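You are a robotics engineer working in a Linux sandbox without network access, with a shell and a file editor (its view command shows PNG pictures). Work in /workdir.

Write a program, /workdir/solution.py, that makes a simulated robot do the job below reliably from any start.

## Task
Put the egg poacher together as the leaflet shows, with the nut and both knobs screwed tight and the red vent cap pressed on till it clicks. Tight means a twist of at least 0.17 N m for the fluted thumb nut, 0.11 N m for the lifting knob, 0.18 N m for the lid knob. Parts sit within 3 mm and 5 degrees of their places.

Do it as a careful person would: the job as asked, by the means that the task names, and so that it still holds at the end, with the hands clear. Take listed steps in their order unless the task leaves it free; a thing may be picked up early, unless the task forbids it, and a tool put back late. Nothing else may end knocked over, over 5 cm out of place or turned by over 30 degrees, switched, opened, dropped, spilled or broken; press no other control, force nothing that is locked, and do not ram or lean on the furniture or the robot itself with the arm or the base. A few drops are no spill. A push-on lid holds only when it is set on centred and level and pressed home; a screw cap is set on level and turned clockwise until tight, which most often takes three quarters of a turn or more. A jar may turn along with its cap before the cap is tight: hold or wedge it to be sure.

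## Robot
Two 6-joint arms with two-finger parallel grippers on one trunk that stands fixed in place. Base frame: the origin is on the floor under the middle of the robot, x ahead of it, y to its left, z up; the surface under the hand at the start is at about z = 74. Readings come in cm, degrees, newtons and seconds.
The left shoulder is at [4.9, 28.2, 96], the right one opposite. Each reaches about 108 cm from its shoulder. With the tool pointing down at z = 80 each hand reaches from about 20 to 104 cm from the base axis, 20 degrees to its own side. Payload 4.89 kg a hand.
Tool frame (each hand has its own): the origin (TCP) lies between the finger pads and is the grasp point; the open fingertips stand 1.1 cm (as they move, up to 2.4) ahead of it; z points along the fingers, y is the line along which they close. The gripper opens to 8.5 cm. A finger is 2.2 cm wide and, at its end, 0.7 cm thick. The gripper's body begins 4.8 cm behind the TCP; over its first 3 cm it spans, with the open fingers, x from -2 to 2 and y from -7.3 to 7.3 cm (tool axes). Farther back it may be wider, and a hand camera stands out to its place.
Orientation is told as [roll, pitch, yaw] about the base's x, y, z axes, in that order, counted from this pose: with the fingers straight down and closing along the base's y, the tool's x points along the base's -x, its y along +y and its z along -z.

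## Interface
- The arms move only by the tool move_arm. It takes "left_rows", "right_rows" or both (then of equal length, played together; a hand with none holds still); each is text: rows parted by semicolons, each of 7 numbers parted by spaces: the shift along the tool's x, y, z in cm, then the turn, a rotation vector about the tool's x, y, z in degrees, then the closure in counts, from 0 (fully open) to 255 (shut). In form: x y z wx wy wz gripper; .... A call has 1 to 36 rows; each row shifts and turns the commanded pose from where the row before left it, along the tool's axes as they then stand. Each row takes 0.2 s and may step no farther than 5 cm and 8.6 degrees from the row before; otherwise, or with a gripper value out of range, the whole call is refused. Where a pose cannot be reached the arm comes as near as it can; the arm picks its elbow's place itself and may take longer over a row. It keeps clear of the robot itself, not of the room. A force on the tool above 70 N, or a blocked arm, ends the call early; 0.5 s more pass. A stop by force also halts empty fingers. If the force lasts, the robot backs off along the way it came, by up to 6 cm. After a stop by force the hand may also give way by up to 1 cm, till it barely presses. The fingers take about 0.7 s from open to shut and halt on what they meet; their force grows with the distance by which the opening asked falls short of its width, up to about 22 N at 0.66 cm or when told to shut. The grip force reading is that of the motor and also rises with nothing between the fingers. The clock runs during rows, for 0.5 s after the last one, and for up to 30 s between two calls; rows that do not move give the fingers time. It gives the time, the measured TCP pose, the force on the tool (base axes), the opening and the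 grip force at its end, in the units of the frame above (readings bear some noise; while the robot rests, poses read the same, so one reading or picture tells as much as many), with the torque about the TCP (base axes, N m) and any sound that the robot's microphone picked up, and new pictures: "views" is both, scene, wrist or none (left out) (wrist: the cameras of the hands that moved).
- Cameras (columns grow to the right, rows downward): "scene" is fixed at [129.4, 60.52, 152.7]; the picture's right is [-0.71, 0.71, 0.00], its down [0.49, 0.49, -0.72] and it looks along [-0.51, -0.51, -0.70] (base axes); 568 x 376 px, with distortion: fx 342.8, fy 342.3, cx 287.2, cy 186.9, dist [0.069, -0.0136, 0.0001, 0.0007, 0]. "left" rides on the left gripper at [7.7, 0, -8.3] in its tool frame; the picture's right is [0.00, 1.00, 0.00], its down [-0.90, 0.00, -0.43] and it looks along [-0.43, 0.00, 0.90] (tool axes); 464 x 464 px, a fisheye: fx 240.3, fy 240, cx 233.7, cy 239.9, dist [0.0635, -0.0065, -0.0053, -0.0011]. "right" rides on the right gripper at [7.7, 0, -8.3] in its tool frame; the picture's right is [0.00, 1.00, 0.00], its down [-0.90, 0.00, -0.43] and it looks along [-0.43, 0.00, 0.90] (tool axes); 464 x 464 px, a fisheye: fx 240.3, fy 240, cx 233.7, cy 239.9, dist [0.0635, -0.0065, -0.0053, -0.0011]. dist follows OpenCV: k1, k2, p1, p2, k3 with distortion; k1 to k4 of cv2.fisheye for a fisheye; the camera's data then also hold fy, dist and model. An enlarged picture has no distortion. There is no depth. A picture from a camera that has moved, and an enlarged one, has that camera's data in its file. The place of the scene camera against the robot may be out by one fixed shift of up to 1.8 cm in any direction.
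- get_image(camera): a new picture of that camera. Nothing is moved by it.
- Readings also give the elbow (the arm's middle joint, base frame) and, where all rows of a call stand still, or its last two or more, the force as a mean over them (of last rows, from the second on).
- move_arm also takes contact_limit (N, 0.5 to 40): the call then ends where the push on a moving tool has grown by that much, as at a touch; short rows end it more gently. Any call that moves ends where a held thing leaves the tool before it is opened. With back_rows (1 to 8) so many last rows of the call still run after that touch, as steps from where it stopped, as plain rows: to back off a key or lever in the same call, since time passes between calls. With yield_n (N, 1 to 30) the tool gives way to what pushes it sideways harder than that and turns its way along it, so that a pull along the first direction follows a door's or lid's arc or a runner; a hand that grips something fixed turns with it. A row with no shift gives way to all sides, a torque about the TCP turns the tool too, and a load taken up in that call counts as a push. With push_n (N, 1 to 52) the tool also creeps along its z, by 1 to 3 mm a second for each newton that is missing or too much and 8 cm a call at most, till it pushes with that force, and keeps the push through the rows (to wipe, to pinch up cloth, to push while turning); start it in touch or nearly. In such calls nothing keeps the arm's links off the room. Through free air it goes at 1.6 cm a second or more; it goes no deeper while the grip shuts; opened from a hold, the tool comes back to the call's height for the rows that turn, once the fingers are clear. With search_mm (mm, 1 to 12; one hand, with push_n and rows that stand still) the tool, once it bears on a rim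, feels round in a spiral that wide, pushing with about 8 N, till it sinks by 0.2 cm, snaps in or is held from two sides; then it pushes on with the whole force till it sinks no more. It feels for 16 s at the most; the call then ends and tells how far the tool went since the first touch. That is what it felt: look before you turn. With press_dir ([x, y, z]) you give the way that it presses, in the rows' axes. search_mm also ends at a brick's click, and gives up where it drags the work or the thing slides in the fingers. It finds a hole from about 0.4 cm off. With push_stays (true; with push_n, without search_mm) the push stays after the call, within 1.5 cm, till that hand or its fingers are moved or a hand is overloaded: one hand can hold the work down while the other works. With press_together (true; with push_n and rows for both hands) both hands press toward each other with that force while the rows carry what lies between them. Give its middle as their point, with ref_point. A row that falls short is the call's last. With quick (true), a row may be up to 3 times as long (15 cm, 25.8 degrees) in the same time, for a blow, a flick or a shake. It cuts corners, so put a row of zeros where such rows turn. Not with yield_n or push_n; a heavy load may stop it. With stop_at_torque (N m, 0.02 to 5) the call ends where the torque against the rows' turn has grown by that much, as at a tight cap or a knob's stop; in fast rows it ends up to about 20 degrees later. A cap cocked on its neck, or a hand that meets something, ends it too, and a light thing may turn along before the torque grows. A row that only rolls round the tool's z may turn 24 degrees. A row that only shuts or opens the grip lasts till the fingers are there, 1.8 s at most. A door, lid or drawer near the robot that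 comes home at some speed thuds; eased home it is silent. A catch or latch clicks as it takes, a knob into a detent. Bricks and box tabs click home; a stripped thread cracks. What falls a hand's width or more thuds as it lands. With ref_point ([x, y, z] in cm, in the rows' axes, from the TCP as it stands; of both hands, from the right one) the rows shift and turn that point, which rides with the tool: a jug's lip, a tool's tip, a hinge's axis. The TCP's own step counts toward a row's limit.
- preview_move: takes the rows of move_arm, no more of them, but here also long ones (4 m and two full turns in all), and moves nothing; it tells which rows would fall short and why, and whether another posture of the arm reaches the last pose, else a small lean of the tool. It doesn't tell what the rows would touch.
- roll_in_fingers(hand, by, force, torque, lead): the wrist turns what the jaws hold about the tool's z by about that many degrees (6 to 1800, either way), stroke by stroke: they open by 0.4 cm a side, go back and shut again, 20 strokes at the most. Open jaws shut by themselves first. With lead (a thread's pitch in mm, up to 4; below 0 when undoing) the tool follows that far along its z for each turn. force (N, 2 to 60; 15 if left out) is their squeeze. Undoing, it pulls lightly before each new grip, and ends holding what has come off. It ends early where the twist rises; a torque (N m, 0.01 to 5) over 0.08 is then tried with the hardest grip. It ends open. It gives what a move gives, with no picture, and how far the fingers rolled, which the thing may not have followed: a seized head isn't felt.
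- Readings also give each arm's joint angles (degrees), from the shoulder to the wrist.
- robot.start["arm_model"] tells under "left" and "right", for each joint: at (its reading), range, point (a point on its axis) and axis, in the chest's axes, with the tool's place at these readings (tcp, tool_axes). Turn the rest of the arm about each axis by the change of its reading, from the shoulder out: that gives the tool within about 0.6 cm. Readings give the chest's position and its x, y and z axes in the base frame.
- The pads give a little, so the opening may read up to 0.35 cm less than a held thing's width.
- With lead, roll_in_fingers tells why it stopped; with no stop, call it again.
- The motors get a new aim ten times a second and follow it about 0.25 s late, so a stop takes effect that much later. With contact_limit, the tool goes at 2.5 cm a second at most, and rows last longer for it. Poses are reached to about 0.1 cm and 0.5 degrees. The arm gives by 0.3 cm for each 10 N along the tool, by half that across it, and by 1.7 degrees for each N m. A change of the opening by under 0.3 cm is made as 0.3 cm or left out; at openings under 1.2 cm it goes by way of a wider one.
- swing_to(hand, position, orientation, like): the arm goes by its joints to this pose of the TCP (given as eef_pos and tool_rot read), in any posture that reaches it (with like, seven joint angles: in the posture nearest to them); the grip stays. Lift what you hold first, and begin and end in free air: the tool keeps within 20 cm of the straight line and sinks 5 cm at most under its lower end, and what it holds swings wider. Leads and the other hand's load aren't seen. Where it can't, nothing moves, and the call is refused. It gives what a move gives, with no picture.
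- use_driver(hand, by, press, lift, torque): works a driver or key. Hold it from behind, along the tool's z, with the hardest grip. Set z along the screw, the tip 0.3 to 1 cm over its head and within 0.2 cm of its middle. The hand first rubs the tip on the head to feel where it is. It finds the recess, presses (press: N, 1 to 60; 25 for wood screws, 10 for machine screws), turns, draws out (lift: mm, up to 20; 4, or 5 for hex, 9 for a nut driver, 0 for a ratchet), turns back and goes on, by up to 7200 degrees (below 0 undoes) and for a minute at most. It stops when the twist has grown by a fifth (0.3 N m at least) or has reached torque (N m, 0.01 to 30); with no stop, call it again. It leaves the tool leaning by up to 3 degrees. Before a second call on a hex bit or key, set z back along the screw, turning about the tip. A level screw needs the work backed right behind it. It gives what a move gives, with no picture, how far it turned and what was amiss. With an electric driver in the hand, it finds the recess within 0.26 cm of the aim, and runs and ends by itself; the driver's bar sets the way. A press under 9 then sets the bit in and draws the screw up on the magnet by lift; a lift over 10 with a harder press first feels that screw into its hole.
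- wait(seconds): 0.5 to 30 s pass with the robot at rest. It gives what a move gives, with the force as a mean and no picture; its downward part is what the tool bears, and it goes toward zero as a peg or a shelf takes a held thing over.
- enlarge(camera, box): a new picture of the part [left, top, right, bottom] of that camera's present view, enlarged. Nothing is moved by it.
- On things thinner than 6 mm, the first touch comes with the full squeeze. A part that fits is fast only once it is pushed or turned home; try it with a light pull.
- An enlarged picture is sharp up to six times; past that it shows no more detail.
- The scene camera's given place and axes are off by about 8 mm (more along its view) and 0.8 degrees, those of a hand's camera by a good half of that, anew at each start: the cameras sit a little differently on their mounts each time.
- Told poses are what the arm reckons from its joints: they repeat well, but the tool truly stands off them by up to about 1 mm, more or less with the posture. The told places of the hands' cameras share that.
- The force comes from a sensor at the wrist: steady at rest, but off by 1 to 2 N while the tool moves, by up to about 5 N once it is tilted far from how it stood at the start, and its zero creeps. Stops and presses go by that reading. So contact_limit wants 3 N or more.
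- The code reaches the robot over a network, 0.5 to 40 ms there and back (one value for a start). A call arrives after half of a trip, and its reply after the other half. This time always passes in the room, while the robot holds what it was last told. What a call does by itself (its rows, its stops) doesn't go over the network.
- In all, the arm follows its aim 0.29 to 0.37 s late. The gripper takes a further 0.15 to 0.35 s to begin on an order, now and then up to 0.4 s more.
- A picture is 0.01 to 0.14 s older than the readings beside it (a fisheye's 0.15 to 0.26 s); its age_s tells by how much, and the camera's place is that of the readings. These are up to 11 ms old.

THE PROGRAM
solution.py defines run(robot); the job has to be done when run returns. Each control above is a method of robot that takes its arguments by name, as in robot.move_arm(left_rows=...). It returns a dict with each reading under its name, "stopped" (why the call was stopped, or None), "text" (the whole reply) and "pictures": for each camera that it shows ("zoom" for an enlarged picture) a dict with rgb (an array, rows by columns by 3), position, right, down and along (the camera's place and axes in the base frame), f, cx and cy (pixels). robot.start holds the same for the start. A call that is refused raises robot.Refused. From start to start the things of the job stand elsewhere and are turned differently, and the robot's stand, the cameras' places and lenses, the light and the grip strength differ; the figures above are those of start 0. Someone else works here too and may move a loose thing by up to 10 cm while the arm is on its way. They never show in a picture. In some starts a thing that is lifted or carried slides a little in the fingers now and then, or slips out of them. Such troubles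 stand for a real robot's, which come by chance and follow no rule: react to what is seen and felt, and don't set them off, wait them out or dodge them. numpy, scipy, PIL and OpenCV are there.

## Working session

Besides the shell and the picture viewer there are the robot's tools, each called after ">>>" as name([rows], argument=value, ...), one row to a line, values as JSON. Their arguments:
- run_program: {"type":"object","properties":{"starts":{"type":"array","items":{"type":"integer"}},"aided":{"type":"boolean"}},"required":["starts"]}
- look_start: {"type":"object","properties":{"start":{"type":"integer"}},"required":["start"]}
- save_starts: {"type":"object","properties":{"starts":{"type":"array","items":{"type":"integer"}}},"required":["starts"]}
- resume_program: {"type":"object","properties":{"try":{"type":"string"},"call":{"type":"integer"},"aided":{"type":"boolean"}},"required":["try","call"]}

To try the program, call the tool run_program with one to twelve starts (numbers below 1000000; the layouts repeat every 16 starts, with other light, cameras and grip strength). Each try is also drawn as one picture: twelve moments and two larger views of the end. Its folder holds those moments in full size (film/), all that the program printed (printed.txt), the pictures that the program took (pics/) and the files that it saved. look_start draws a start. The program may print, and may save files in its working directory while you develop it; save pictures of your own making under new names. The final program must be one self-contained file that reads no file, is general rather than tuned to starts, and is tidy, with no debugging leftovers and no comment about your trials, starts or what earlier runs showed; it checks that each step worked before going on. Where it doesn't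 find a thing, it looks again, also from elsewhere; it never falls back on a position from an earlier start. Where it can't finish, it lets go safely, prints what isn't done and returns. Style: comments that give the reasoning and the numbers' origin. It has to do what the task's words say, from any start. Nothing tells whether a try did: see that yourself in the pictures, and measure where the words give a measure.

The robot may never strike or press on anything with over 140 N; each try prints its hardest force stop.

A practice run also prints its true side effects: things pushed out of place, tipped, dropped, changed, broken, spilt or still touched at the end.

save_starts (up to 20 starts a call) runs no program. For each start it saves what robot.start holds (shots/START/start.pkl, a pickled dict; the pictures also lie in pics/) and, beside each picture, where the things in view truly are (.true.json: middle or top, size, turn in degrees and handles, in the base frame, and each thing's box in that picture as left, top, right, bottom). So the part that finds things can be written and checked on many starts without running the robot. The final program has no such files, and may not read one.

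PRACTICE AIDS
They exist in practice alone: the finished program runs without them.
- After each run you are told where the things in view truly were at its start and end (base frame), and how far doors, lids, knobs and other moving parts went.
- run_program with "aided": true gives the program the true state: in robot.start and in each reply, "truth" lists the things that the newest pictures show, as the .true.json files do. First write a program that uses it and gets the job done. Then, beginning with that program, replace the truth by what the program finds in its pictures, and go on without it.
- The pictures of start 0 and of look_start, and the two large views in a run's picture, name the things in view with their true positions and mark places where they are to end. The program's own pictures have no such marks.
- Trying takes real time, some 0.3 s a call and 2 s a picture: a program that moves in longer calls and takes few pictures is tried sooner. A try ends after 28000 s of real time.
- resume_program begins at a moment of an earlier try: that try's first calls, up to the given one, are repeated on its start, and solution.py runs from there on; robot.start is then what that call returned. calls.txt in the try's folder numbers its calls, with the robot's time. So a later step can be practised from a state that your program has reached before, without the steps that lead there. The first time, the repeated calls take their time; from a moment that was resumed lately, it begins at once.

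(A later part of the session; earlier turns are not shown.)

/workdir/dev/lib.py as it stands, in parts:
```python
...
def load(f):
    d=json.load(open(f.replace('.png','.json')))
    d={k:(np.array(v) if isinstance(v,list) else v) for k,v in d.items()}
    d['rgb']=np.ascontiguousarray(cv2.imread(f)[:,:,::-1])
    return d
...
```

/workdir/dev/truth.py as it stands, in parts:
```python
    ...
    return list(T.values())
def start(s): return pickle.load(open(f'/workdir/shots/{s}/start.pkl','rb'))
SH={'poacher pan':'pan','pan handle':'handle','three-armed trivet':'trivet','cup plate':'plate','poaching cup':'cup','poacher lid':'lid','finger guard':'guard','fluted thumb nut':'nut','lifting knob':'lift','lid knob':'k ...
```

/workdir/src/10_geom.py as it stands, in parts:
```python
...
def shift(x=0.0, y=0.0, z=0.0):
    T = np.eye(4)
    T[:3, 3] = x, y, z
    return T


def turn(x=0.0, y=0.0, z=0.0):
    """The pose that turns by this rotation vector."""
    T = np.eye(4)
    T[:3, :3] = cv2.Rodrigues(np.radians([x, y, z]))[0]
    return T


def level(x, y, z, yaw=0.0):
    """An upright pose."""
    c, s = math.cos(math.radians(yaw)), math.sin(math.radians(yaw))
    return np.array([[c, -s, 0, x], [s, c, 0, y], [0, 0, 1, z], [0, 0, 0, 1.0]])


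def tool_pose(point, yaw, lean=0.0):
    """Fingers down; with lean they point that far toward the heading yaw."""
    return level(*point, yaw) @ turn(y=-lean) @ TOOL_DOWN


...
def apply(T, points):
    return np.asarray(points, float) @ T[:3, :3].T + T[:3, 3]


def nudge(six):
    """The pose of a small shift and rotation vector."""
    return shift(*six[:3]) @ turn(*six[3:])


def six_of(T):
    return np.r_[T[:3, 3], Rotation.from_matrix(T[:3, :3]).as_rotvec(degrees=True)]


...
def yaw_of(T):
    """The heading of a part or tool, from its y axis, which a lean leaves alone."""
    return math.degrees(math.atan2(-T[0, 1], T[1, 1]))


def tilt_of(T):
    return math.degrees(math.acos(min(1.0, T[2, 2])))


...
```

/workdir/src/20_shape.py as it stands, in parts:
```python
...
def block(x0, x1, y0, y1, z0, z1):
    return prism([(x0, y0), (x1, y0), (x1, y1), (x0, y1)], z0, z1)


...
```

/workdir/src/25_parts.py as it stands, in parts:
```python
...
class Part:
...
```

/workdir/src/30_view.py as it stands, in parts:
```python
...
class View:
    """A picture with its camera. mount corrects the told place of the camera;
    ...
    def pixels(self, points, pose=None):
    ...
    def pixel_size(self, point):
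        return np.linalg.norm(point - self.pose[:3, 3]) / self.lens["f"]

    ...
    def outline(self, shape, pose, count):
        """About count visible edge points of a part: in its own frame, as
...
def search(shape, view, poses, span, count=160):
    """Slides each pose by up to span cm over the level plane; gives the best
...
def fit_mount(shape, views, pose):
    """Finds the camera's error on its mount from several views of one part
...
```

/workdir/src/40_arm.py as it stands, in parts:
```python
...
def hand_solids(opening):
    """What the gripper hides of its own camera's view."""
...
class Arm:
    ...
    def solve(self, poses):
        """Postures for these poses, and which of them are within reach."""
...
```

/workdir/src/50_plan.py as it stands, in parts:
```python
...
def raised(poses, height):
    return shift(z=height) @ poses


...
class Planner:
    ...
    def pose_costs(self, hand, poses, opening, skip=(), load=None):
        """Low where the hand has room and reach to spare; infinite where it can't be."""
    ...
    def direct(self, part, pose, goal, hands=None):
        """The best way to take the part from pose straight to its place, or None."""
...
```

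View /workdir/pics/lay16.png

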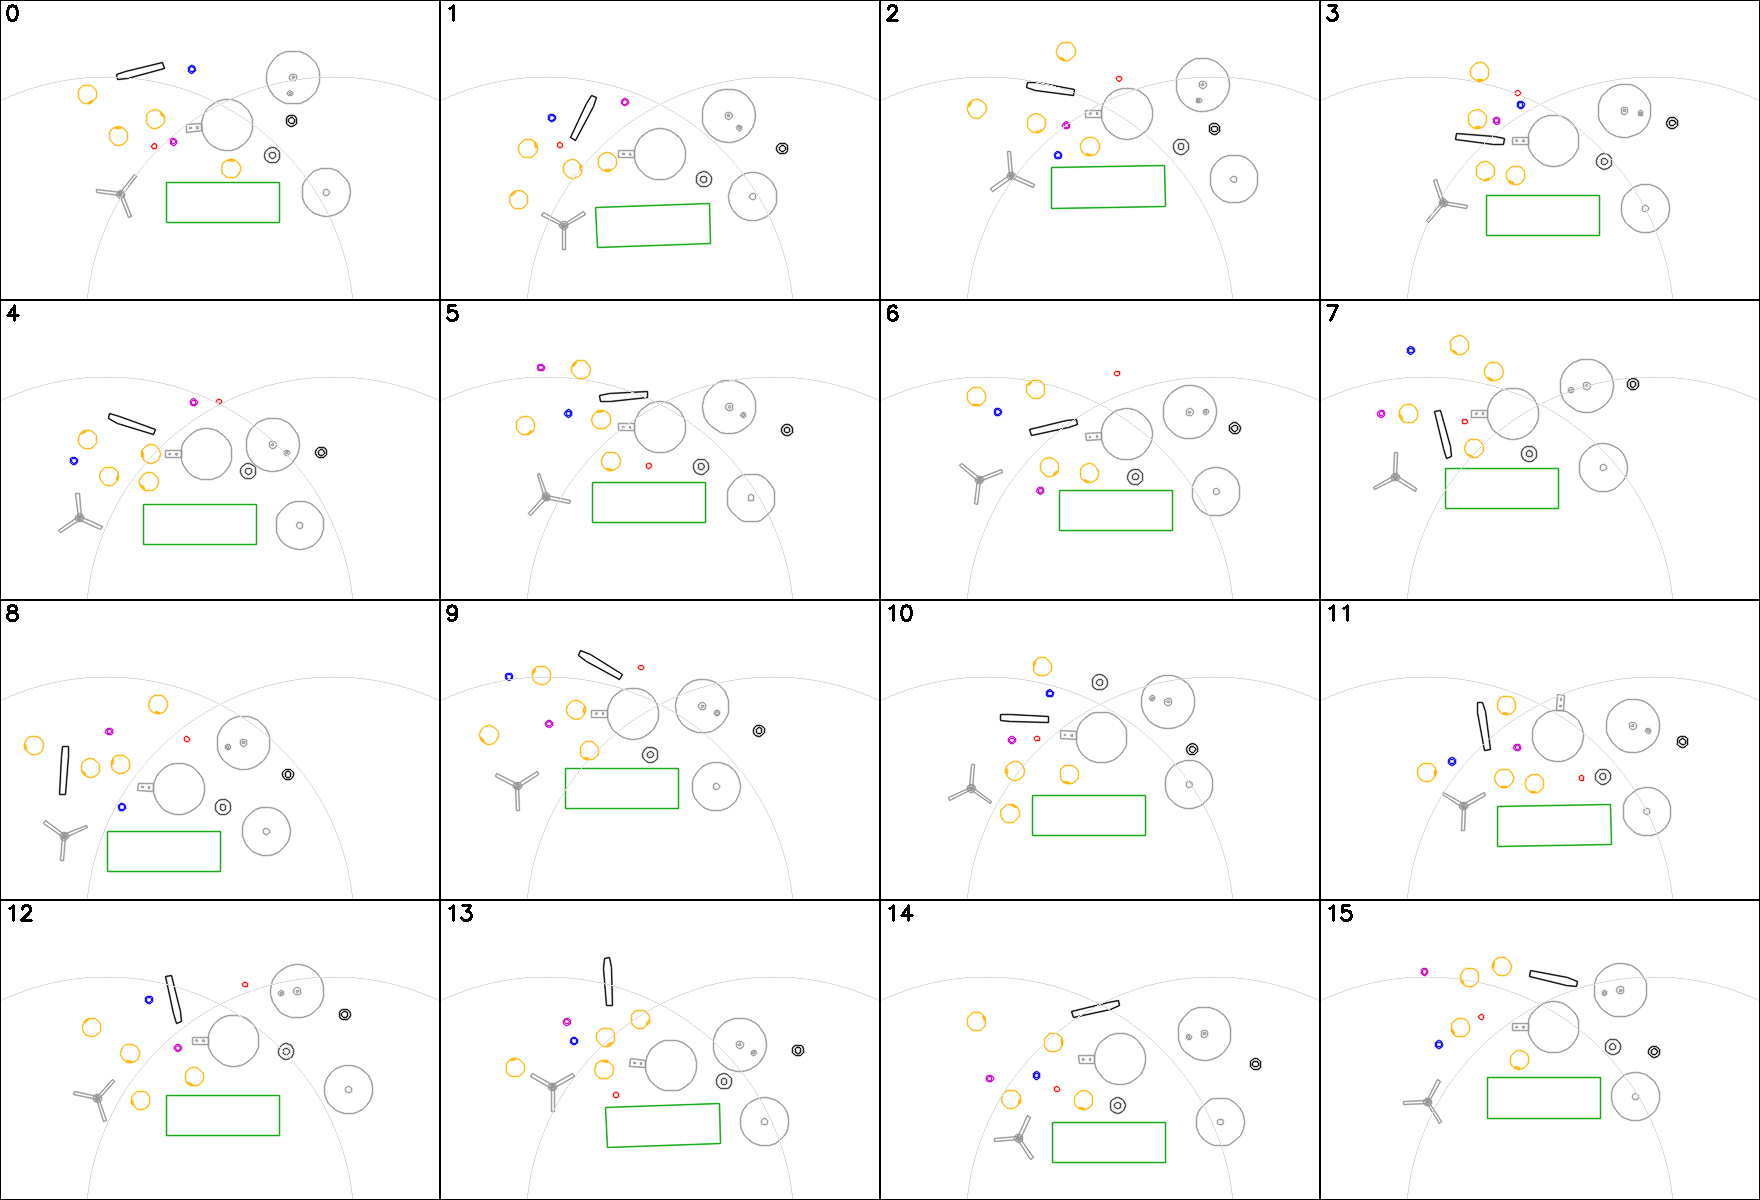

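View /workdir/pics/leaf.png

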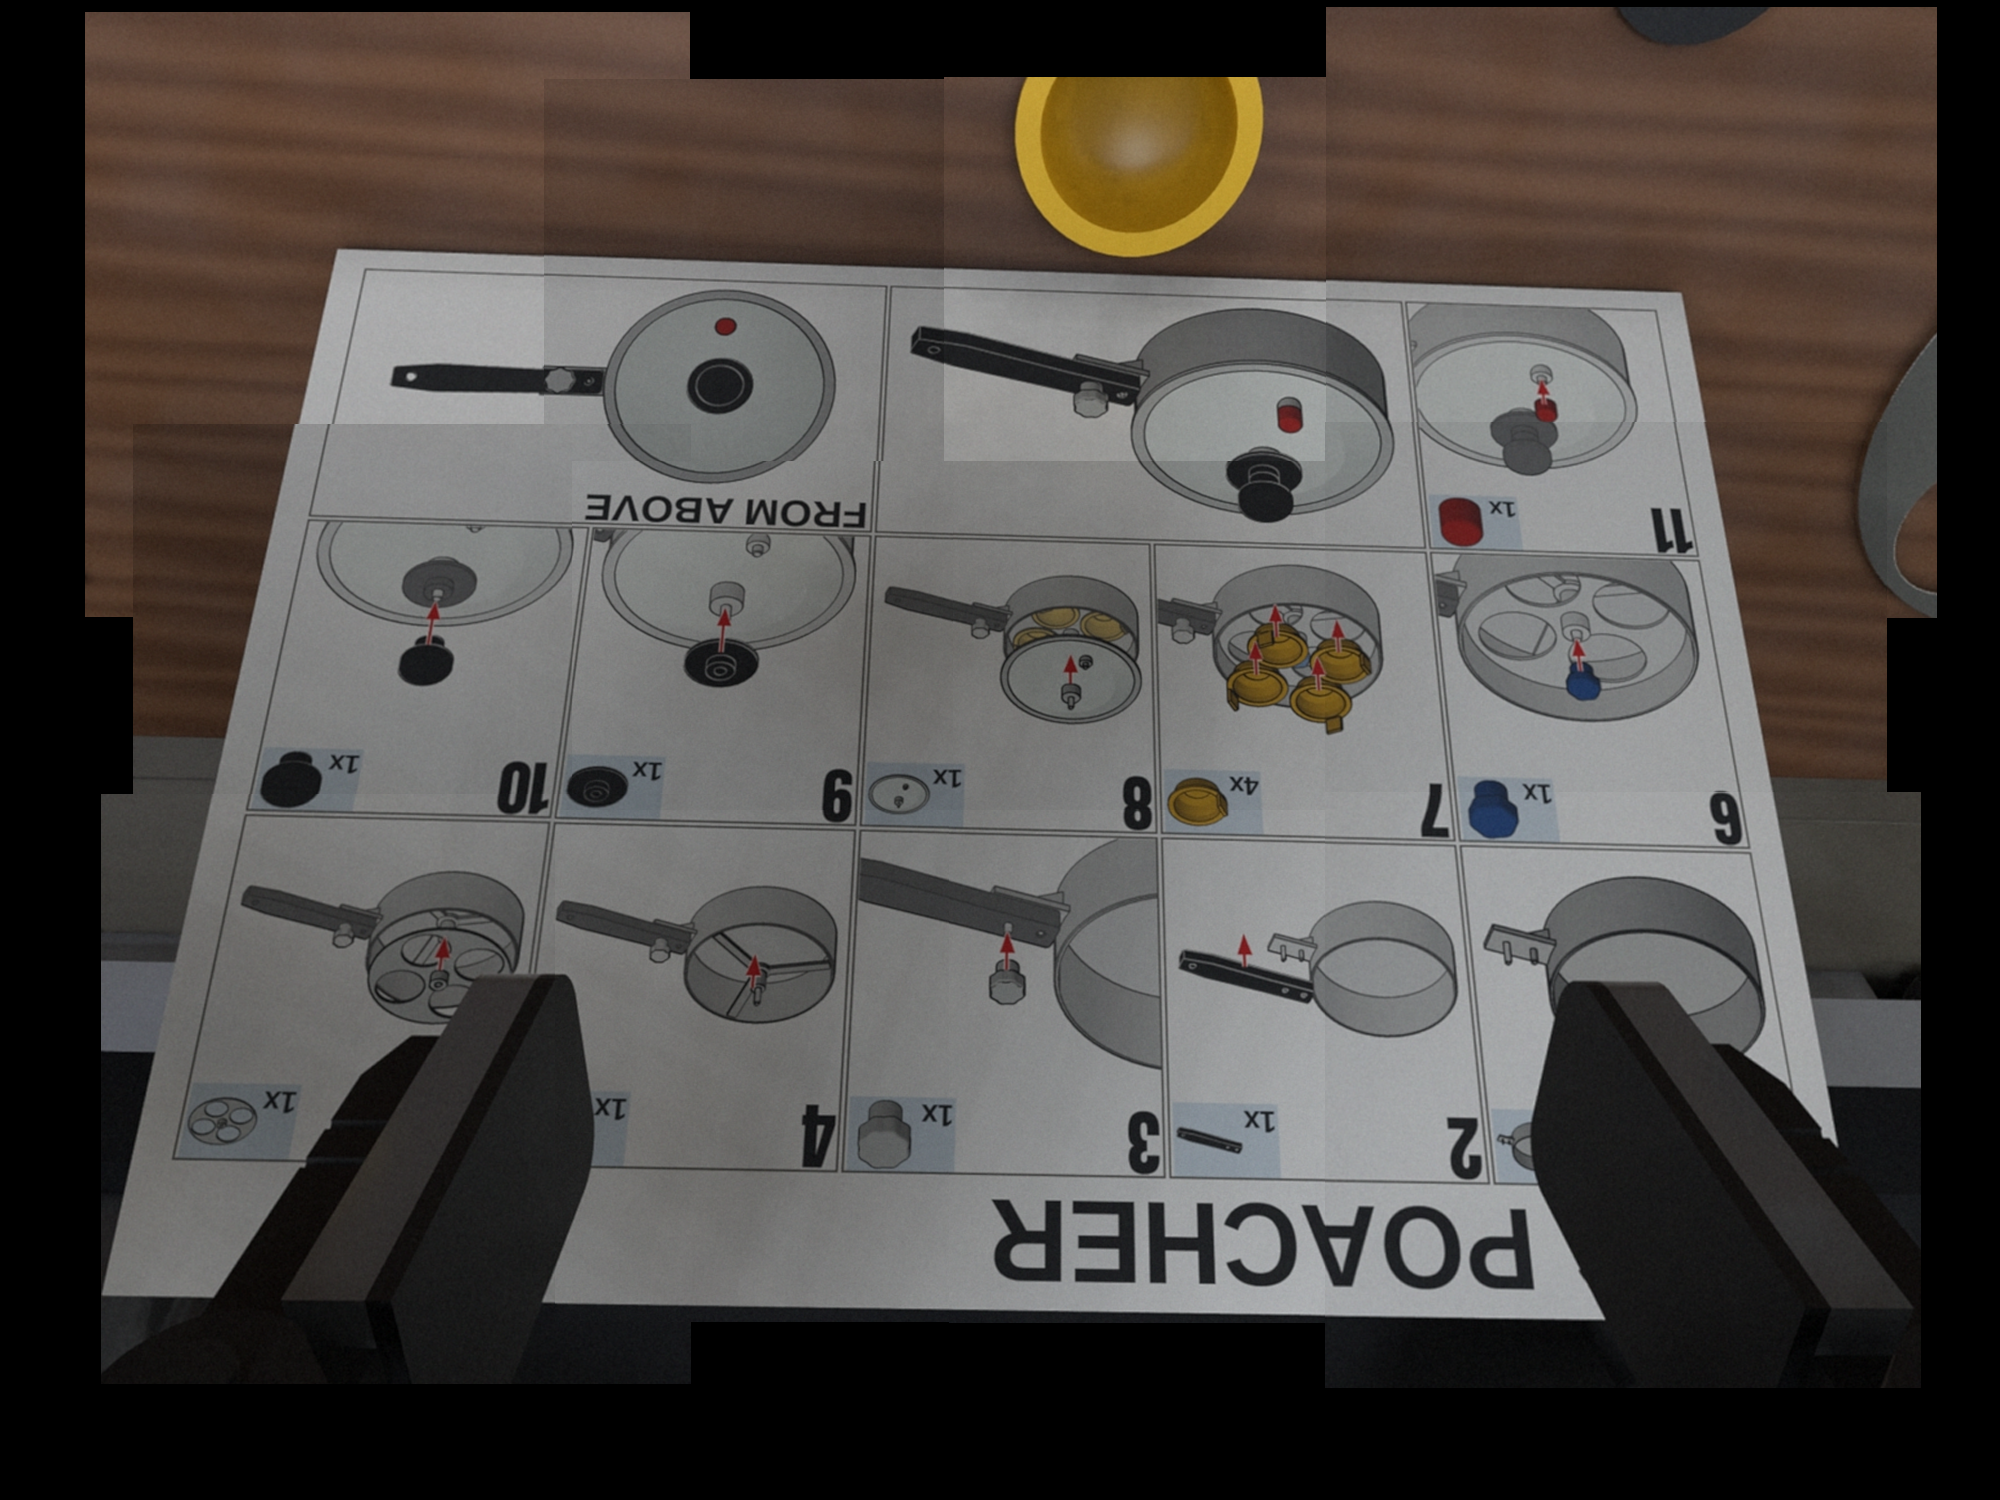

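```bash
cd /workdir; cat dev/e5.py; cat runs/007_start0/pics/0*_zoom.json | head -30; tail -5 runs/007_start0/calls.txt | cut -c1-300; df -h /workdir | tail -1; python3 -c "
import json;d=json.load(open('shots/0/pics/000_scene.true.json'));print(d.keys());print(d['things'][0]);print(d['things'][1])
import pickle;s=pickle.load(open('shots/0/start.pkl','rb'));print(s.keys());print({k:(v.shape if k=='rgb' else v) for k,v in s['pictures']['left'].items()})"
```

```text
def run(robot):
    b=Bot(robot)
    def orbit(h,P,rad,yaw0,views):
        for dy,pitch,dist in views:
            p,R=b.pose(h)
            b.look(h,P,yaw0+dy,dist,pitch)
            b.call('wait',seconds=0.5)
            zoom_at(b,h,P,rad)
    def up(h,yaw=None):
        p,R=b.pose(h); b.go(h,[p[0],p[1],106],down(rpy_of(R)[2]))
    V=[(-135,0,30),(-45,20,24),(0,-20,32),(45,0,24),(135,15,30)]
    b.go('right',[55,-45,110],down(-90))
    orbit('right',[54.9,-45,74.9],0.1,0,[])
    orbit('right',[54.9,-39.3,74.9],10,0,[(-120,0,34),(-60,15,27),(0,-15,30),(0,20,24),(150-90,0,34)]);up('right')
    orbit('right',[68.6,-19.4,74.6],3.3,0,[(60,0,22),(0,0,24),(-60,-10,24)]);up('right')
    orbit('right',[81.4,-26.5,75.5],3,0,[(0,-25,24),(60,0,22),(-60,0,24)]);up('right')
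    orbit('right',[97.4,-27.1,77],11,0,[(-30,-10,32),(30,-10,32),(0,-35,30)])
    orbit('right',[97.4,-27.1,78],3.5,0,[(0,-35,24),(30,-25,24)])
    orbit('right',[91.7,-26,77],3,0,[(0,-35,24),(-30,-25,24)]);up('right')
    b.go('right',[55,-45,110],down(0))
    b.go('left',[64,40,110],down(-90))
    orbit('left',[75.7,37.6,76.4],4.3,0,[(-135,0,26),(-45,20,22),(0,-25,26),(45,0,22),(135,10,26)]);up('left')
    b.go('left',[64,40,110],down(60))
    orbit('left',[54.4,38.7,76.9],10,0,[(0,0,32),(-60,-10,30),(-120,-10,30)])
    orbit('left',[54.4,38.7,77],3.5,0,[(-120,-30,24),(-60,-20,24)]);up('left')
    orbit('left',[73.6,17.3,75.2],2,0,[(-90,-25,22),(-30,0,22),(-140,0,22)]);up('left')
    orbit('left',[71.9,24.3,74.8],2,0,[(-90,-25,22),(-30,0,22)]);up('left')
    orbit('left',[99.6,29.5,74.8],10,0,[(-30,-10,28),(30,-10,28),(0,-30,28)]);up('left')
    orbit('left',[100.4,10.5,75.2],2,0,[(-20,-25,24),(20,-20,26)]);up('left')
    orbit('left',[78.8,10,80],4,0,[(-90,10,22),(-40,-25,24),(-140,-20,24)])
    orbit('left',[79.8,-2.7,78],11,0,[(-140,0,30),(-90,0,30),(-40,0,30)]);up('left')
{"position": [62.17, -26.68, 105.66], "right": [0.8661, -0.4997, -0.0034], "down": [-0.4504, -0.7837, 0.4277], "along": [-0.2164, -0.369, -0.9039], "f": 747.6, "cx": 230.6, "cy": 233.1, "age_s": 0.179}{"position": [52.44, -35.19, 101.4], "right": [0.8656, 0.5008, 0.0025], "down": [0.4919, -0.8512, 0.1826], "along": [0.0936, -0.1569, -0.9832], "f": 577.7, "cx": 233.7, "cy": 237.1, "age_s": 0.176}{"position": [35.5, -39.34, 97.68], "right": [0.0003, 1.0, -0.0003], "down": [0.7614, 0.0, 0.6483], "along": [0.6483, -0.0005, -0.7614], "f": 653.2, "cx": 234.0, "cy": 234.5, "age_s": 0.192}{"position": [52.58, -39.3, 98.8], "right": [0.0016, 1.0, -0.0003], "down": [0.9955, -0.0016, 0.0948], "along": [0.0948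, -0.0005, -0.9955], "f": 503.2, "cx": 233.6, "cy": 234.0, "age_s": 0.177}{"position": [47.58, -51.96, 105.56], "right": [-0.8666, 0.499, -0.0009], "down": [0.4501, 0.7824, 0.4303], "along": [0.2155, 0.3726, -0.9027], "f": 746.4, "cx": 234.3, "cy": 234.8, "age_s": 0.184}{"position": [63.79, -27.69, 94.44], "right": [-0.8668, 0.4988, -0.0012], "down": [0.4496, 0.7825, 0.4307], "along": [0.2157, 0.3727, -0.9025], "f": 1406.4, "cx": 235.8, "cy": 231.1, "age_s": 0.194}{"position": [58.32, -19.41, 96.34], "right": [0.0026, 1.0, 0.0034], "down": [0.905, -0.0038, 0.4254], "along": [0.4254, 0.0019, -0.905], "f": 1404.2, "cx": 242.3, "cy": 237.2, "age_s": 0.177}{"position": [61.57, -7.41, 94.17], "right": [0.8656, 0.5008, 0.0042], "down": [0.4065, -0.7074, 0.5782], "along": [0.2925, -0.4988, -0.8158], "f": 1404.2, "cx": 242.3, "cy": 237.2, "age_s": 0.191}{"position": [62.93, -26.45, 90.71], "right": [0.0042, 1.0, -0.0019], "down": [0.6373, -0.0012, 0.7706], "along": [0.7706, -0.0045, -0.6373], "f": 1408.6, "cx": 235.8, "cy": 237.2, "age_s": 0.192}{"position": [76.61, -34.68, 95.32], "right": [-0.8659, 0.5001, -0.0055], "down": [0.4485, 0.7812, 0.4344], "along": [0.2215, 0.3737, -0.9007], "f": 1406.4, "cx": 235.8, "cy": 243.4, "age_s": 0.175}{"position": [76.27, -17.69, 97.21], "right": [0.8641, 0.5033, -0.0024], "down": [0.4561, -0.7809, 0.4268], "along": [0.213, -0.3699, -0.9044], "f": 1408.6, "cx": 235.8, "cy": 237.2, "age_s": 0.178}{"position": [81.41, -17.85, 103.05], "right": [0.502, 0.8648, -0.0011], "down": [0.7017, -0.4066, 0.585], "along": [0.5055, -0.2945, -0.811], "f": 626.3, "cx": 233.9, "cy": 240.3, "age_s": 0.182}{"position": [81.33, -36.44, 103.08], "right": [-0.5011, 0.8654, 0.0036], "down": [0.7073, 0.4072, 0.5778], "along": [0.4986, 0.2921, -0.8162], "f": 630.8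, "cx": 235.3, "cy": 232.9, "age_s": 0.165}{"position": [71.23, -27.15, 91.79], "right": [0.0, 1.0, 0.0038], "down": [0.4929, -0.0033, 0.8701], "along": [0.8701, 0.0018, -0.4929], "f": 584.9, "cx": 236.6, "cy": 234.3, "age_s": 0.173}{"position": [76.5, -27.13, 89.75], "right": [0.0002, 1.0, -0.0028], "down": [0.4914, 0.0024, 0.8709], "along": [0.8709, -0.0016, -0.4914], "f": 1408.6, "cx": 235.8, "cy": 237.2, "age_s": 0.194}{"position": [81.33, -36.36, 93.3], "right": [-0.499, 0.8666, 0.0], "down": [0.5542, 0.3192, 0.7687], "along": [0.6662, 0.3836, -0.6396], "f": 1408.6, "cx": 235.8, "cy": 237.2, "age_s": 0.179}{"position": [70.88, -26.01, 88.88], "right": [0.0029, 1.0, 0.0014], "down": [0.4963, -0.0027, 0.8682], "along": [0.8682, -0.0018, -0.4963], "f": 1408.6, "cx": 235.8, "cy": 237.2, "age_s": 0.189}{"position": [75.6, -16.73, 92.23], "right": [0.498, 0.8672, 0.002], "down": [0.5469, -0.3158, 0.7753], "along": [0.6729, -0.3851, -0.6316], "f": 1406.4, "cx": 241.9, "cy": 243.4, "age_s": 0.174}{"position": [83.7, 45.57, 99.87], "right": [0.7085, -0.7057, -0.0014], "down": [-0.6371, -0.6404, 0.4288], "along": [-0.3035, -0.3029, -0.9034], "f": 1372.1, "cx": 236.0, "cy": 228.3, "age_s": 0.191}{"position": [74.21, 39.01, 98.29], "right": [0.7086, 0.7056, 0.0013], "down": [0.7025, -0.7056, 0.0923], "along": [0.066, -0.0645, -0.9957], "f": 1158.4, "cx": 235.3, "cy": 236.2, "age_s": 0.206}{"position": [55.63, 37.49, 92.92], "right": [-0.0013, 1.0, 0.0011], "down": [0.634, 0.0, 0.7733], "along": [0.7733, 0.0017, -0.634], "f": 1389.0, "cx": 232.8, "cy": 240.4, "age_s": 0.189}{"position": [69.0, 30.93, 96.29], "right": [-0.7104, 0.7038, 0.0008], "down": [0.6363, 0.6417, 0.4281], "along": [0.3008, 0.3046, -0.9037], "f": 1158.4, "cx": 240.4, "cy": 236.2, "age_s": 0.206}{"position":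 [80.61, 32.64, 101.4], "right": [-0.7077, -0.7066, 0.0011], "down": [-0.6804, 0.6819, 0.2683], "along": [-0.1904, 0.1891, -0.9633], "f": 1386.9, "cx": 238.9, "cy": 234.3, "age_s": 0.211}{"position": [40.66, 38.64, 105.83], "right": [0.0007, 1.0, 0.0014], "down": [0.9036, -0.0012, 0.4284], "along": [0.4284, 0.001, -0.9036], "f": 702.1, "cx": 234.0, "cy": 234.7, "age_s": 0.205}145 176.2 s enlarge
146 178.3 s move_arm
147 179.3 s wait
148 179.3 s enlarge
149 180.6 s move_arm
/dev/vda        252G  1.5G   80G   2% /
dict_keys(['time_s', 'things'])
{'name': 'poacher pan', 'centre': [79.6, 0.1, 77.5], 'size': [24.8, 19.2, 7.0], 'yaw': 95.0, 'tilt': 0, 'foot_top_z': [74.0, 81.0], 'box': [227, 150, 297, 204]}
{'name': 'pan handle', 'centre': [99.6, 29.5, 74.8], 'size': [17.8, 2.8, 1.6], 'yaw': 104.0, 'tilt': 0, 'foot_top_z': [74.0, 75.6], 'box': [252, 263, 318, 306]}
dict_keys(['stopped', 'text', 't', 'left_eef_pos', 'left_tool_rot', 'left_contact_force', 'left_wrist_torque', 'left_opening', 'left_grip_force', 'left_joint angles', 'left_elbow', 'right_eef_pos', 'right_tool_rot', 'right_contact_force', 'right_wrist_torque', 'right_opening', 'right_grip_force', 'right_joint angles', 'right_elbow', 'chest position', 'chest axes', 'pictures', 'arm_model'])
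{'position': array([ 56.58,  23.68, 112.14]), 'right': array([ 0.0019,  1.    , -0.    ]), 'down': array([ 0.9029, -0.0017,  0.4299]), 'along': array([ 4.299e-01, -8.000e-04, -9.029e-01]), 'f': 240.3, 'cx': 233.7, 'cy': 239.9, 'fy': 240.0, 'dist': array([ 0.0635, -0.0065, -0.0053, -0.0011]), 'model': 'fisheye', 'age_s': 0.186, 'rgb': (464, 464, 3)}
```

```bash
cd /workdir; cat > src/45_hand.py <<'E'
# ----------------------------------------------------------------------------
# Driving one hand
# ----------------------------------------------------------------------------

ROWS_A_CALL = 36
SHUT = 255
TOUCH = 4.0              # N; the force reading is off by up to 2 N in motion
SHARPEST_BOX = 78        # px; an enlarged picture is sharp up to six times


class Trouble(Exception):
    """A step did not work; it may be tried again."""


def straight(start, goal, step, step_angle=6.0):
    """Evenly spaced poses on the straight line from start (left out) to goal."""
    six = six_of(inv(start) @ goal)
    count = math.ceil(max(np.linalg.norm(six[:3]) / step, np.linalg.norm(six[3:]) / step_angle, 1))
    return [start @ nudge(six * k / count) for k in range(1, count + 1)]


def paced(poses, pace):
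    """Picks one pose a row from a finely drawn way: at most pace cm and twice
    as many degrees apart, and slow at ends and bends, where the arm's lag
    would cut the corner."""
    fine = np.array(poses[:1].tolist() + [p for a, b in zip(poses, poses[1:]) for p in straight(a, b, 0.25, 0.5)])
    steps = np.array([six_of(inv(a) @ b) for a, b in zip(fine, fine[1:])])
    length = np.maximum(np.linalg.norm(steps[:, :3], axis=1), np.linalg.norm(steps[:, 3:], axis=1) / 2) + 1e-9
    at = np.r_[0, np.cumsum(length)]
    heading = np.diff(fine[:, :3, 3], axis=0) / length[:, None]
    bends = np.r_[0, at[1:-1][np.linalg.norm(np.diff(heading, axis=0), axis=1) > 0.4], at[-1]]
    picked, k = [], 0
    while k < len(fine) - 1:
        stride = min(pace, 0.7 + 0.45 * abs(bends - at[k]).min())
        k = max(k + 1, np.searchsorted(at, at[k] + stride, "right") - 1)
        picked.append(fine[k])
    return picked


class Hand:
    """An arm with its gripper and camera, and their latest readings."""

    def __init__(self, robot, name):
        self.robot, self.name = robot, name
        chest = shift(*robot.start["chest position"])
        chest[:3, :3] = np.transpose(robot.start["chest axes"])
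        self.arm = Arm(robot.start["arm_model"][name], chest)
        self.read(robot.start)
        self.first_view = View(robot.start["pictures"][name])
        self.camera = inv(self.pose) @ self.first_view.told
        self.mount = np.eye(4)       # the camera's error, once it is measured
        self.closure = 0
        self.part = self.grip = None
        self.hold = None             # the tool's pose in the held part's frame, as last seen

    def read(self, reply):
        def get(key):
            return np.array(reply[f"{self.name}_{key}"], float)

        self.pose = shift(*get("eef_pos"))
        self.pose[:3, :3] = Rotation.from_euler("xyz", get("tool_rot"), degrees=True).as_matrix() @ TOOL_DOWN[:3, :3]
        self.opening = float(get("opening"))
        self.force, self.torque = get("contact_force"), get("wrist_torque")

    def call(self, control, **arguments):
        reply = getattr(self.robot, control)(**arguments)
        self.read(reply)
        return reply

    @property
    def posture(self):
        return self.arm.solve(self.pose)[0]

    def play(self, poses, still=0, **options):
        """One row for each pose, then some that stand still. Gives the last reply."""
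        poses = list(poses) or [self.pose]
        poses += poses[-1:] * still
        for first in range(0, len(poses), ROWS_A_CALL):
            chunk = poses[first:first + ROWS_A_CALL]
            # Rows count from the commanded pose; starting them from the measured one takes out its sag.
            last = poses[first - 1] if first else self.pose
            rows = [six_of(inv(a) @ b) for a, b in zip([last] + chunk, chunk)]
            text = ";".join(" ".join(f"{v:.4f}" for v in row) + f" {self.closure}" for row in rows)
            reply = self.call("move_arm", **{f"{self.name}_rows": text}, **options)
            if reply["stopped"]:
                break
        return reply

    def line(self, goal, step=1.0, **options):
        return self.play(straight(self.pose, goal, step, min(6.0, 4 * step)), **options)

    def settle(self, goal):
        """Goes to a pose near by as exactly as the arm can. It ignores steps
        under about 0.05 cm, so a small error is left at that."""
        for _ in range(4):
            far, angle = gap(self.pose, goal)
            if far < 0.06 and angle < 0.35:
                return
            if self.line(goal, 0.6, still=1)["stopped"]:
                raise Trouble("the hand met something")

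    def set_closure(self, opening):
        self.closure = int(np.clip(round(SHUT * (1 - opening / FULL_OPENING)), 0, SHUT))

    def move_fingers(self, opening):
        """They begin up to 0.75 s late and need 0.7 s for their whole way."""
        self.set_closure(opening)
        return self.play([self.pose], still=4)

    def blinds(self, pose=None):
        """What stands before the camera: the gripper, and the part in it."""
        pose = self.pose if pose is None else pose
        solids = [(solid, pose) for solid in hand_solids(round(self.opening, 1))]
        if self.part:
            solids += [(solid, pose @ inv(self.hold)) for solid in self.part.kind.shape.solids]
        return solids

    def outlook(self, pose):
        """What the camera would see with the tool at pose; its picture is a stand-in."""
        view = copy.copy(self.first_view)
        view.told = pose @ self.camera
        view.pose, view.blinds = view.told @ self.mount, self.blinds(pose)
        return view

    def picture(self):
        return View(self.robot.get_image(camera=self.name)["pictures"][self.name], self.mount, self.blinds())

    def close_up(self, points, margin=0.5):
        """An enlarged picture of these points, with margin cm around them."""
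        view = self.outlook(self.pose)
        size = view.rgb.shape[0]
        uv = np.clip(view.pixels(points), 0, size)
        low, high = uv.min(0), uv.max(0)
        side = int(np.clip(max(high - low) + 2 * margin / view.pixel_size(points.mean(0)), SHARPEST_BOX, 0.8 * size))
        left, top = (int(v) for v in np.clip((low + high - side) / 2, 0, size - side))
        reply = self.robot.enlarge(camera=self.name, box=[left, top, left + side, top + side])
        return View(reply["pictures"]["zoom"], self.mount, view.blinds)


E
cat > src/60_work.py <<'E'
# ----------------------------------------------------------------------------
# Moving about, and measuring where things are
# ----------------------------------------------------------------------------

class Worker(Planner):
    def rest_pose(self, hand):
        """Out to its own side and high, where it hides nothing and leaves the other hand the table."""
        return tool_pose((48, math.copysign(58, hand.arm.shoulder[1]), self.table + 38), 0)

    def load_of(self, hand):
        if not hand.part:
            return None
        balls = hand.part.kind.balls.copy()
        balls[:, :3] = apply(inv(hand.hold), balls[:, :3])
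        return balls

    def travel(self, hand, goal, opening=None):
        """Brings a hand to goal by a free way; the other one makes room first."""
        for other in self.hands:
            if other is not hand and gap(other.pose, self.rest_pose(other))[0] > 3:
                self.drive(other, self.rest_pose(other), other.opening)
        self.drive(hand, goal, hand.opening if opening is None else opening)

    def drive(self, hand, goal, opening):
        way = self.way(hand, hand.pose, goal, max(opening, hand.opening), [hand.part], self.load_of(hand))
        if way is None:
            raise Trouble("there is no free way")
        if not hand.part:
            hand.set_closure(opening)
        reply = hand.play(paced(way, 3.0 if hand.part else 4.0), still=2)
        if reply["stopped"]:
            raise Trouble(f"the {hand.name} arm was stopped: {reply['stopped']}")

    def viewpoint(self, hand, point, yaw, lean, distance):
        """The tool's pose that has point in the middle of the picture."""
        pose = tool_pose((0, 0, 0), yaw, lean)
        camera = pose @ hand.camera
        return shift(*(point - distance * camera[:3, 2] - camera[:3, 3])) @ pose

    def calibrate(self, hand):
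        """Measures how the camera sits on its mount, by looking at one part
        from five sides. The part's foot also gives the table's height."""
        orbit = [(-110, 0, 1.15), (-55, 20, 0.9), (0, -20, 1.1), (55, 15, 0.9), (110, 0, 1.15)]
        tours = []
        for part in self.parts:
            if part.kind in (PLATE, CUP) and not part.fitted:
                heading = math.degrees(math.atan2(*(part.middle - hand.arm.shoulder)[1::-1]))
                distance = 20 + part.kind.shape.radius
                poses = np.array([self.viewpoint(hand, part.middle, heading + a, lean, distance * k) for a, lean, k in orbit])
                costs = self.pose_costs(hand, poses, FULL_OPENING)
                tours.append((np.minimum(costs, 3).sum(), part, poses[np.isfinite(costs)]))
        for _, part, poses in sorted(tours, key=lambda tour: tour[0])[:3]:
            views = []
            for pose in poses:
                self.travel(hand, pose, FULL_OPENING)
                views.append(hand.close_up(apply(part.pose, part.kind.shape.corners), 1.5))
            mount, pose, share = fit_mount(part.kind.shape, views, part.pose)
            if share > 0.5 and len(views) >= 3:
                hand.mount, part.pose = mount, pose
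                return pose[2, 3]
        raise Trouble(f"the {hand.name} camera could not be calibrated")


E
cat > dev/hook.py <<'E'

# ======================= DEV HOOK =======================
import sys, os, pickle, json, time
class Tap:
    def __init__(s, robot):
        s.r = robot; s.start = robot.start; s.Refused = robot.Refused; s.n = 0; s.log = open('log.txt', 'w', buffering=1); s.t = 0; s.rec = []
    def __getattr__(s, name):
        def f(**k):
            t0 = time.time()
            r = getattr(s.r, name)(**k); s.n += 1; s.t = r.get('t', s.t); s.last = r
            h = k.get('hand') or ('left' if 'left_rows' in k else 'right' if 'right_rows' in k else None)
            o = {a: b for a, b in k.items() if not a.endswith('_rows')}
            n = len(k[h + '_rows'].split(';')) if name == 'move_arm' else ''
            x = ''
            if h: x = f"{h[0]} p{r[h+'_eef_pos']} r{r[h+'_tool_rot']} F{r[h+'_contact_force']} T{r[h+'_wrist_torque']} op{r[h+'_opening']}".replace(', ', ' ')
            extra = ''
            if name not in ('enlarge', 'get_image'):
                extra = ' | '.join(l for l in r['text'].split('\n') if l and not l.startswith(('left_', 'right_', 't:', 'chest', 'truth')))[:400]
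            say(f"  #{s.n} t{s.t} {name}{n} {o or ''} {x} {extra}")
            s.rec.append((name, k, {a: ({c: {d: e for d, e in p.items() if d != 'rgb'} for c, p in b.items()} if a == 'pictures' else b) for a, b in r.items()}))
            return r
        return f
def say(*a):
    print(*a, file=TAP.log)
def pp(T): return f"({T[0,3]:.2f} {T[1,3]:.2f} {T[2,3]:.2f} y{yaw_of(T):.1f} t{tilt_of(T):.1f})"
def p6(T): return '[' + ' '.join(f'{v:.2f}' for v in six_of(T)) + ']'
KIND = {'poacher pan':PAN,'pan handle':HANDLE,'three-armed trivet':TRIVET,'cup plate':PLATE,'poaching cup':CUP,'poacher lid':LID,'finger guard':GUARD,'fluted thumb nut':NUT,'lifting knob':LIFTING_KNOB,'lid knob':LID_KNOB,'vent cap':CAP,'leaflet':LEAFLET}
def true_pose(t):
    k=KIND[t['name']];T=level(t['centre'][0],t['centre'][1],t['foot_top_z'][0],t['yaw'])
    if k is PAN: return T@shift(-2.8)
    if k is HANDLE: return T@shift(-7.8)
    if k is TRIVET: return T@shift(0,-1.98)
    if k is LID: return T@turn(z=-90)
    if k is LEAFLET: return T@turn(z=-90)@shift(9.55)
    if k is LIFTING_KNOB: return T@turn(z=30)
    return T
def overlay(view, items, tag):
    im = cv2.convertScaleAbs(np.ascontiguousarray(view.rgb[:, :, ::-1]), alpha=1.3)
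    for (shape, pose), col in zip(items, [(0,255,0),(255,0,255),(255,255,0),(0,255,255)]*4):
        for u in view.outline(shape, pose, 300)[1]: im[int(round(u[1])), int(round(u[0]))] = col
    cv2.putText(im, tag, (3, 14), 0, 0.5, (0, 255, 255), 1)
    cv2.imwrite(f'ov_{TAP.n:03d}_{tag.split()[0]}.jpg', im)
E
cat > dev/x1.py <<'E'
def run(robot):
    global TAP
    TAP=robot=Tap(robot)
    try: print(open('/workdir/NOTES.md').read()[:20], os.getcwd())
    except Exception as e: print('noread',e)
    print(type(robot.start['truth']), str(robot.start['truth'])[:200])
    hands=[Hand(robot,n) for n in('left','right')]
    W=Worker(hands,74.)
    tr=robot.start['truth']; tr=tr['things'] if isinstance(tr,dict) else tr
    W.parts=[Part(KIND[t['name']],true_pose(t)) for t in tr if t['name'] in KIND]
    print(len(W.parts))
    for h in hands: h.line(raised(h.pose,10),3)
    for h in hands[::-1]:
        z=W.calibrate(h);print(h.name,z,p6(h.mount))
    pickle.dump(([h.mount for h in hands],[(p.kind.name,p.pose) for p in W.parts]),open('state.pkl','wb'))
E
cat > build.py <<'E'
import sys,glob
s=''.join(open(f).read() for f in sorted(glob.glob('/workdir/src/[0-9]*.py'))).rstrip()+'\n'
for f in sys.argv[1:]: s+=open('/workdir/dev/'+f+'.py').read()
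open('/workdir/solution.py','w').write(s)
compile(s,'solution.py','exec')
E
python3 build.py hook x1
```

```text
(no output)
```

>>> run_program(starts=[14], aided=true)

```text
start 14: the program ran to its end; ended at 52 s after 24 calls; force stops 0; side effects: none; picture: runs/008_start14/film.png
truly, at the start (base frame, cm): poacher pan middle [67.2, -4.6, 77.5], turned 91.0 degrees; pan handle middle [85.8, 1.5, 74.8], turned -77.0 degrees; three-armed trivet middle [37.7, 32.1, 76.9], turned 4.0 degrees; cup plate middle [43.9, -44.5, 74.9], turned -146.0 degrees; poaching cup middle [52.0, 6.1, 76.4], turned 169.0 degrees; poaching cup middle [52.3, 32.9, 76.4], turned -105.0 degrees; poaching cup middle [73.3, 17.3, 76.4], turned -88.0 degrees; poaching cup middle [81.1, 45.8, 76.4], turned -70.0 degrees; poacher lid middle [76.6, -38.7, 77.4], turned -168.0 degrees; finger guard middle [50.0, -6.5, 74.6], turned -161.0 degrees; fluted thumb nut middle [60.0, 40.8, 75.2], turned 67.0 degrees; lifting knob middle [61.1, 23.5, 75.2], turned 26.0 degrees; lid knob middle [65.3, -57.6, 75.5], turned -107.0 degrees; vent cap middle [56.0, 16.0, 74.8], turned -112.0 degrees; leaflet middle [34.3, -3.3, 87.3], turned 90.0 degrees
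truly, at the end (base frame, cm): poacher pan middle [67.2, -4.6, 77.5], turned 91.0 degrees; pan handle middle [85.8, 1.5, 74.8], turned -77.0 degrees; three-armed trivet middle [37.7, 32.1, 76.9], turned 4.0 degrees; cup plate middle [43.9, -44.5, 74.9], turned -146.0 degrees; poaching cup middle [52.0, 6.1, 76.4], turned 169.0 degrees; poaching cup middle [52.3, 32.9, 76.4], turned -105.0 degrees; poaching cup middle [73.3, 17.3, 76.4], turned -88.0 degrees; poaching cup middle [81.1, 45.8, 76.4], turned -70.0 degrees; poacher lid middle [76.6, -38.7, 77.4], turned -168.0 degrees; finger guard middle [50.0, -6.5, 74.6], turned -161.0 degrees; fluted thumb nut middle [60.0, 40.8, 75.2], turned 67.0 degrees; lifting knob middle [61.1, 23.5, 75.2], turned 26.0 degrees; lid knob middle [65.3, -57.6, 75.5], turned -107.0 degrees; vent cap middle [56.0, 16.0, 74.8], turned -112.0 degrees
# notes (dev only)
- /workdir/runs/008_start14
<class 'list'> [{'name': 'poacher pan', 'centre': [67.2, -4.6, 77.5], 'size': [24.8, 19.2, 7.0], 'yaw': 91.0, 'tilt': 0, 'foot_top_z': [74.0, 81.0]}, {'name': 'pan handle', 'centre': [85.8, 1.5, 74.8], 'size': [17.8
15
right 73.93462822086187 [-0.19 0.26 0.26 -0.07 -0.23 0.18]
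left 73.98615334233172 [0.24 0.20 0.42 -0.25 -0.45 0.20]
```

```bash
cd /workdir; cat runs/008_start14/log.txt | cut -c1-260 | head -12; cat > dev/x2.py <<'E'
def measure(W,hand,part,focus=None,span=1.5,sigma=ON_TABLE,others=(),tag=''):
    pts=apply(part.pose,part.kind.shape.corners if focus is None else focus)
    v=hand.close_up(pts,span*0.7)
    if hand.part is part: v.blinds=v.blinds[:7]
    v.blinds+=[(s,o.pose) for o in others for s in o.kind.shape.solids]
    p=part.pose
    if span>0.5: p,sc=search(part.kind.shape,v,[p],span)
    p,share=fit(part.kind.shape,[v],p,sigma)
    say('measure',tag,part.kind.name,pp(p),'moved',p6(inv(part.pose)@p),f'share {share:.2f}')
    overlay(v,[(part.kind.shape,p)],tag+' '+part.kind.name+f' {share:.2f}')
    part.pose=p
    return share
IN_HAND=np.array([.3,.3,.05,2,2,3])
def take(W,part,move):
    hand,grip=move.hand,move.grip
    say('TAKE',part.kind.name,hand.name,'lean',grip.lean,'cost',move.cost)
    W.travel(hand,part.pose@grip.hold@shift(z=-BACK_OFF),grip.opening)
    measure(W,hand,part,tag='pre')
    tool=part.pose@grip.hold
    hand.settle(tool@shift(z=-BACK_OFF+1))
    r=hand.line(tool,0.5,contact_limit=6)
    if r['stopped']: raise Trouble('touch')
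    hand.settle(tool)
    hand.move_fingers(0)
    measure(W,hand,part,span=0.5,tag='grip')
    hand.part,hand.grip,hand.hold=part,grip,inv(part.pose)@hand.pose
    say('hold vs grip',p6(inv(grip.hold)@hand.hold))
    hand.line(tool@shift(z=-BACK_OFF),0.8)
def inhand(W,hand):
    part=hand.part;part.pose=hand.pose@inv(hand.hold)
    measure(W,hand,part,span=0.5,sigma=IN_HAND,tag='held')
    hand.hold=inv(part.pose)@hand.pose
def let_go(W,hand,up=5):
    part=hand.part;part.pose=hand.pose@inv(hand.hold);part.fitted=True
    hand.move_fingers(hand.grip.opening);hand.part=None
    hand.line(raised(hand.pose,up),0.8,still=2)
def save(W,name):
    pickle.dump(([(h.mount,h.closure,W.parts.index(h.part) if h.part else None,h.grip and tuple(h.grip),h.hold,h.first_view.lens,h.camera) for h in W.hands],[(p.kind.name,p.pose,p.fitted) for p in W.parts],W.table),open(f'state_{name}.pkl','wb'))
    say('SAVED',name,TAP.n);print('saved',name,TAP.n)
def restore(robot,f,s):
    hs,ps,table=pickle.load(open('/workdir/runs/'+f,'rb'))
    st=pickle.load(open(f'/workdir/shots/{s}/start.pkl','rb'))
    now=robot.wait(seconds=0.5)
    robot.start={**st,**{k:v for k,v in now.items() if k!='pictures'}}
    hands=[Hand(robot,n) for n in('left','right')]
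    W=Worker(hands,table);K={k.name:k for k in KIND.values()}
    for n,p,ft in ps: W.parts.append(Part(K[n],p));W.parts[-1].fitted=ft
    for h,(m,c,i,g,hold,lens,cam) in zip(hands,hs):
        h.mount,h.closure,h.grip,h.hold,h.camera=m,c,g and Grip(*g),hold,cam
        h.part=None if i is None else W.parts[i]
    return W
def the(W,k): return [p for p in W.parts if p.kind is k][0]
ANY=np.array([turn(z=a) for a in range(0,360,15)])
def bring(W,kind,base,seats,rise,spins=False,focus=None,others=()):
    cands=[p for p in W.parts if p.kind is kind and not p.fitted]
    g=Goal(base.pose@np.array(seats),rise,spins)
    move,part=min([(m,p) for p in cands if (m:=W.direct(p,p.pose,g))],key=lambda x:x[0].cost)
    seat=inv(base.pose)@move.goal;hand=move.hand
    take(W,part,move)
    W.travel(hand,raised(base.pose@seat@hand.hold,rise))
    inhand(W,hand)
    measure(W,hand,base,focus,span=0.8,others=others,tag='base')
    return hand,part,seat
def lower(W,hand,goal,entry,below=0.2):
    hand.line(raised(goal@hand.hold,entry+0.5),0.6)
    hand.settle(raised(goal@hand.hold,entry+0.4))
    r=hand.line(raised(hand.pose,-(entry+0.4+below)),max(0.1,(entry+0.4+below)/35),contact_limit=TOUCH)
    say('LOWERED; part vs goal',p6(inv(goal)@hand.pose@inv(hand.hold)))
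def run(robot):
    global TAP
    TAP=robot=Tap(robot)
    hands=[Hand(robot,n) for n in('left','right')]
    W=Worker(hands,74.)
    W.parts=[Part(KIND[t['name']],true_pose(t)) for t in robot.start['truth'] if t['name'] in KIND]
    for h in hands: h.line(raised(h.pose,10),3)
    for h in hands[::-1]: W.calibrate(h)
    for p in W.parts: p.pose[2,3]=74
    save(W,'cal')
    pan=the(W,PAN)
    hand,handle,seat=bring(W,HANDLE,pan,[shift(11.1,0,4.6)],4.5)
    save(W,'handle_hover')
    lower(W,hand,pan.pose@seat,2.4)
    let_go(W,hand)
    measure(W,hand,handle,span=0.5,sigma=ANY_POSE,tag='after')
    save(W,'handle')
    hand,nut,seat=bring(W,NUT,pan,shift(13.6,0,6.2)@ANY,3.5,True,others=[handle],focus=block(9,15,-1.5,1.5,4,7))
    save(W,'nut_hover')
    lower(W,hand,pan.pose@seat,0.8)
    save(W,'nut_touch')
    hand.close_up(apply(pan.pose,block(12,15,-1.5,1.5,6,9)))
    for k in range(6):
        r=hand.call('roll_in_fingers',hand=hand.name,by=360,lead=1.0,torque=0.25)
        hand.close_up(apply(pan.pose,block(12,15,-1.5,1.5,6,9)))
E
python3 build.py hook x2
```

```text
  #1 t1.4 move_arm4  l p[55.9 3.31 113.1] r[0.0 -0.1 0.0] F[-0.1 0.2 -1.0] T[-0.03 -0.05 0.01] op8.52 left joints allow a turn about the tool's z of: [200.0, -150.0]
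  #2 t2.8 move_arm4  r p[49.23 -47.68 114.14] r[0.0 0.0 0.0] F[-0.8 0.1 -0.6] T[-0.02 -0.11 0.0] op8.52 right joints allow a turn about the tool's z of: [200.0, -150.0]
  #3 t7.9 move_arm22  l p[48.05 58.06 112.0] r[0.0 0.0 0.0] F[-0.1 -0.4 -0.2] T[0.04 -0.02 0.01] op8.52 left joints allow a turn about the tool's z of: [130.0, -210.0]
  #4 t12.7 move_arm21  r p[46.48 -38.37 96.59] r[-0.2 0.1 -113.5] F[0.0 -0.7 -0.3] T[0.09 0.01 0.0] op8.52 right joints allow a turn about the tool's z of: [70.0, -270.0]
  #5 t12.7 enlarge {'camera': 'right', 'box': [161, 159, 306, 304]}  
  #6 t16.2 move_arm14  r p[39.48 -37.33 87.93] r[0.1 -20.2 -59.2] F[-0.7 -1.1 -0.2] T[0.15 -0.14 0.06] op8.52 right joints allow a turn about the tool's z of: [120.0, -230.0]
  #7 t16.2 enlarge {'camera': 'right', 'box': [139, 126, 327, 314]}  
  #8 t20.0 move_arm16  r p[45.16 -44.6 96.11] r[-0.4 20.1 -3.7] F[-1.0 0.9 0.2] T[-0.15 -0.14 0.08] op8.52 right joints allow a turn about the tool's z of: [190.0, -160.0]
  #9 t20.0 enlarge {'camera': 'right', 'box': [158, 163, 309, 314]}  
  #10 t23.9 move_arm16  r p[39.41 -50.21 88.54] r[0.3 -15.2 51.1] F[-0.7 1.0 0.5] T[-0.15 -0.06 -0.06] op8.52 right joints allow a turn about the tool's z of: [270.0, -70.0]
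  #11 t23.9 enlarge {'camera': 'right', 'box': [138, 128, 326, 316]}  
  #12 t27.3 move_arm14  r p[45.85 -50.88 96.69] r[-0.2 0.0 106.2] F[-0.5 -0.4 -0.6] T[0.05 -0.06 -0.01] op8.52 right joints allow a turn about the tool's z of: [310.0, -30.0]
```

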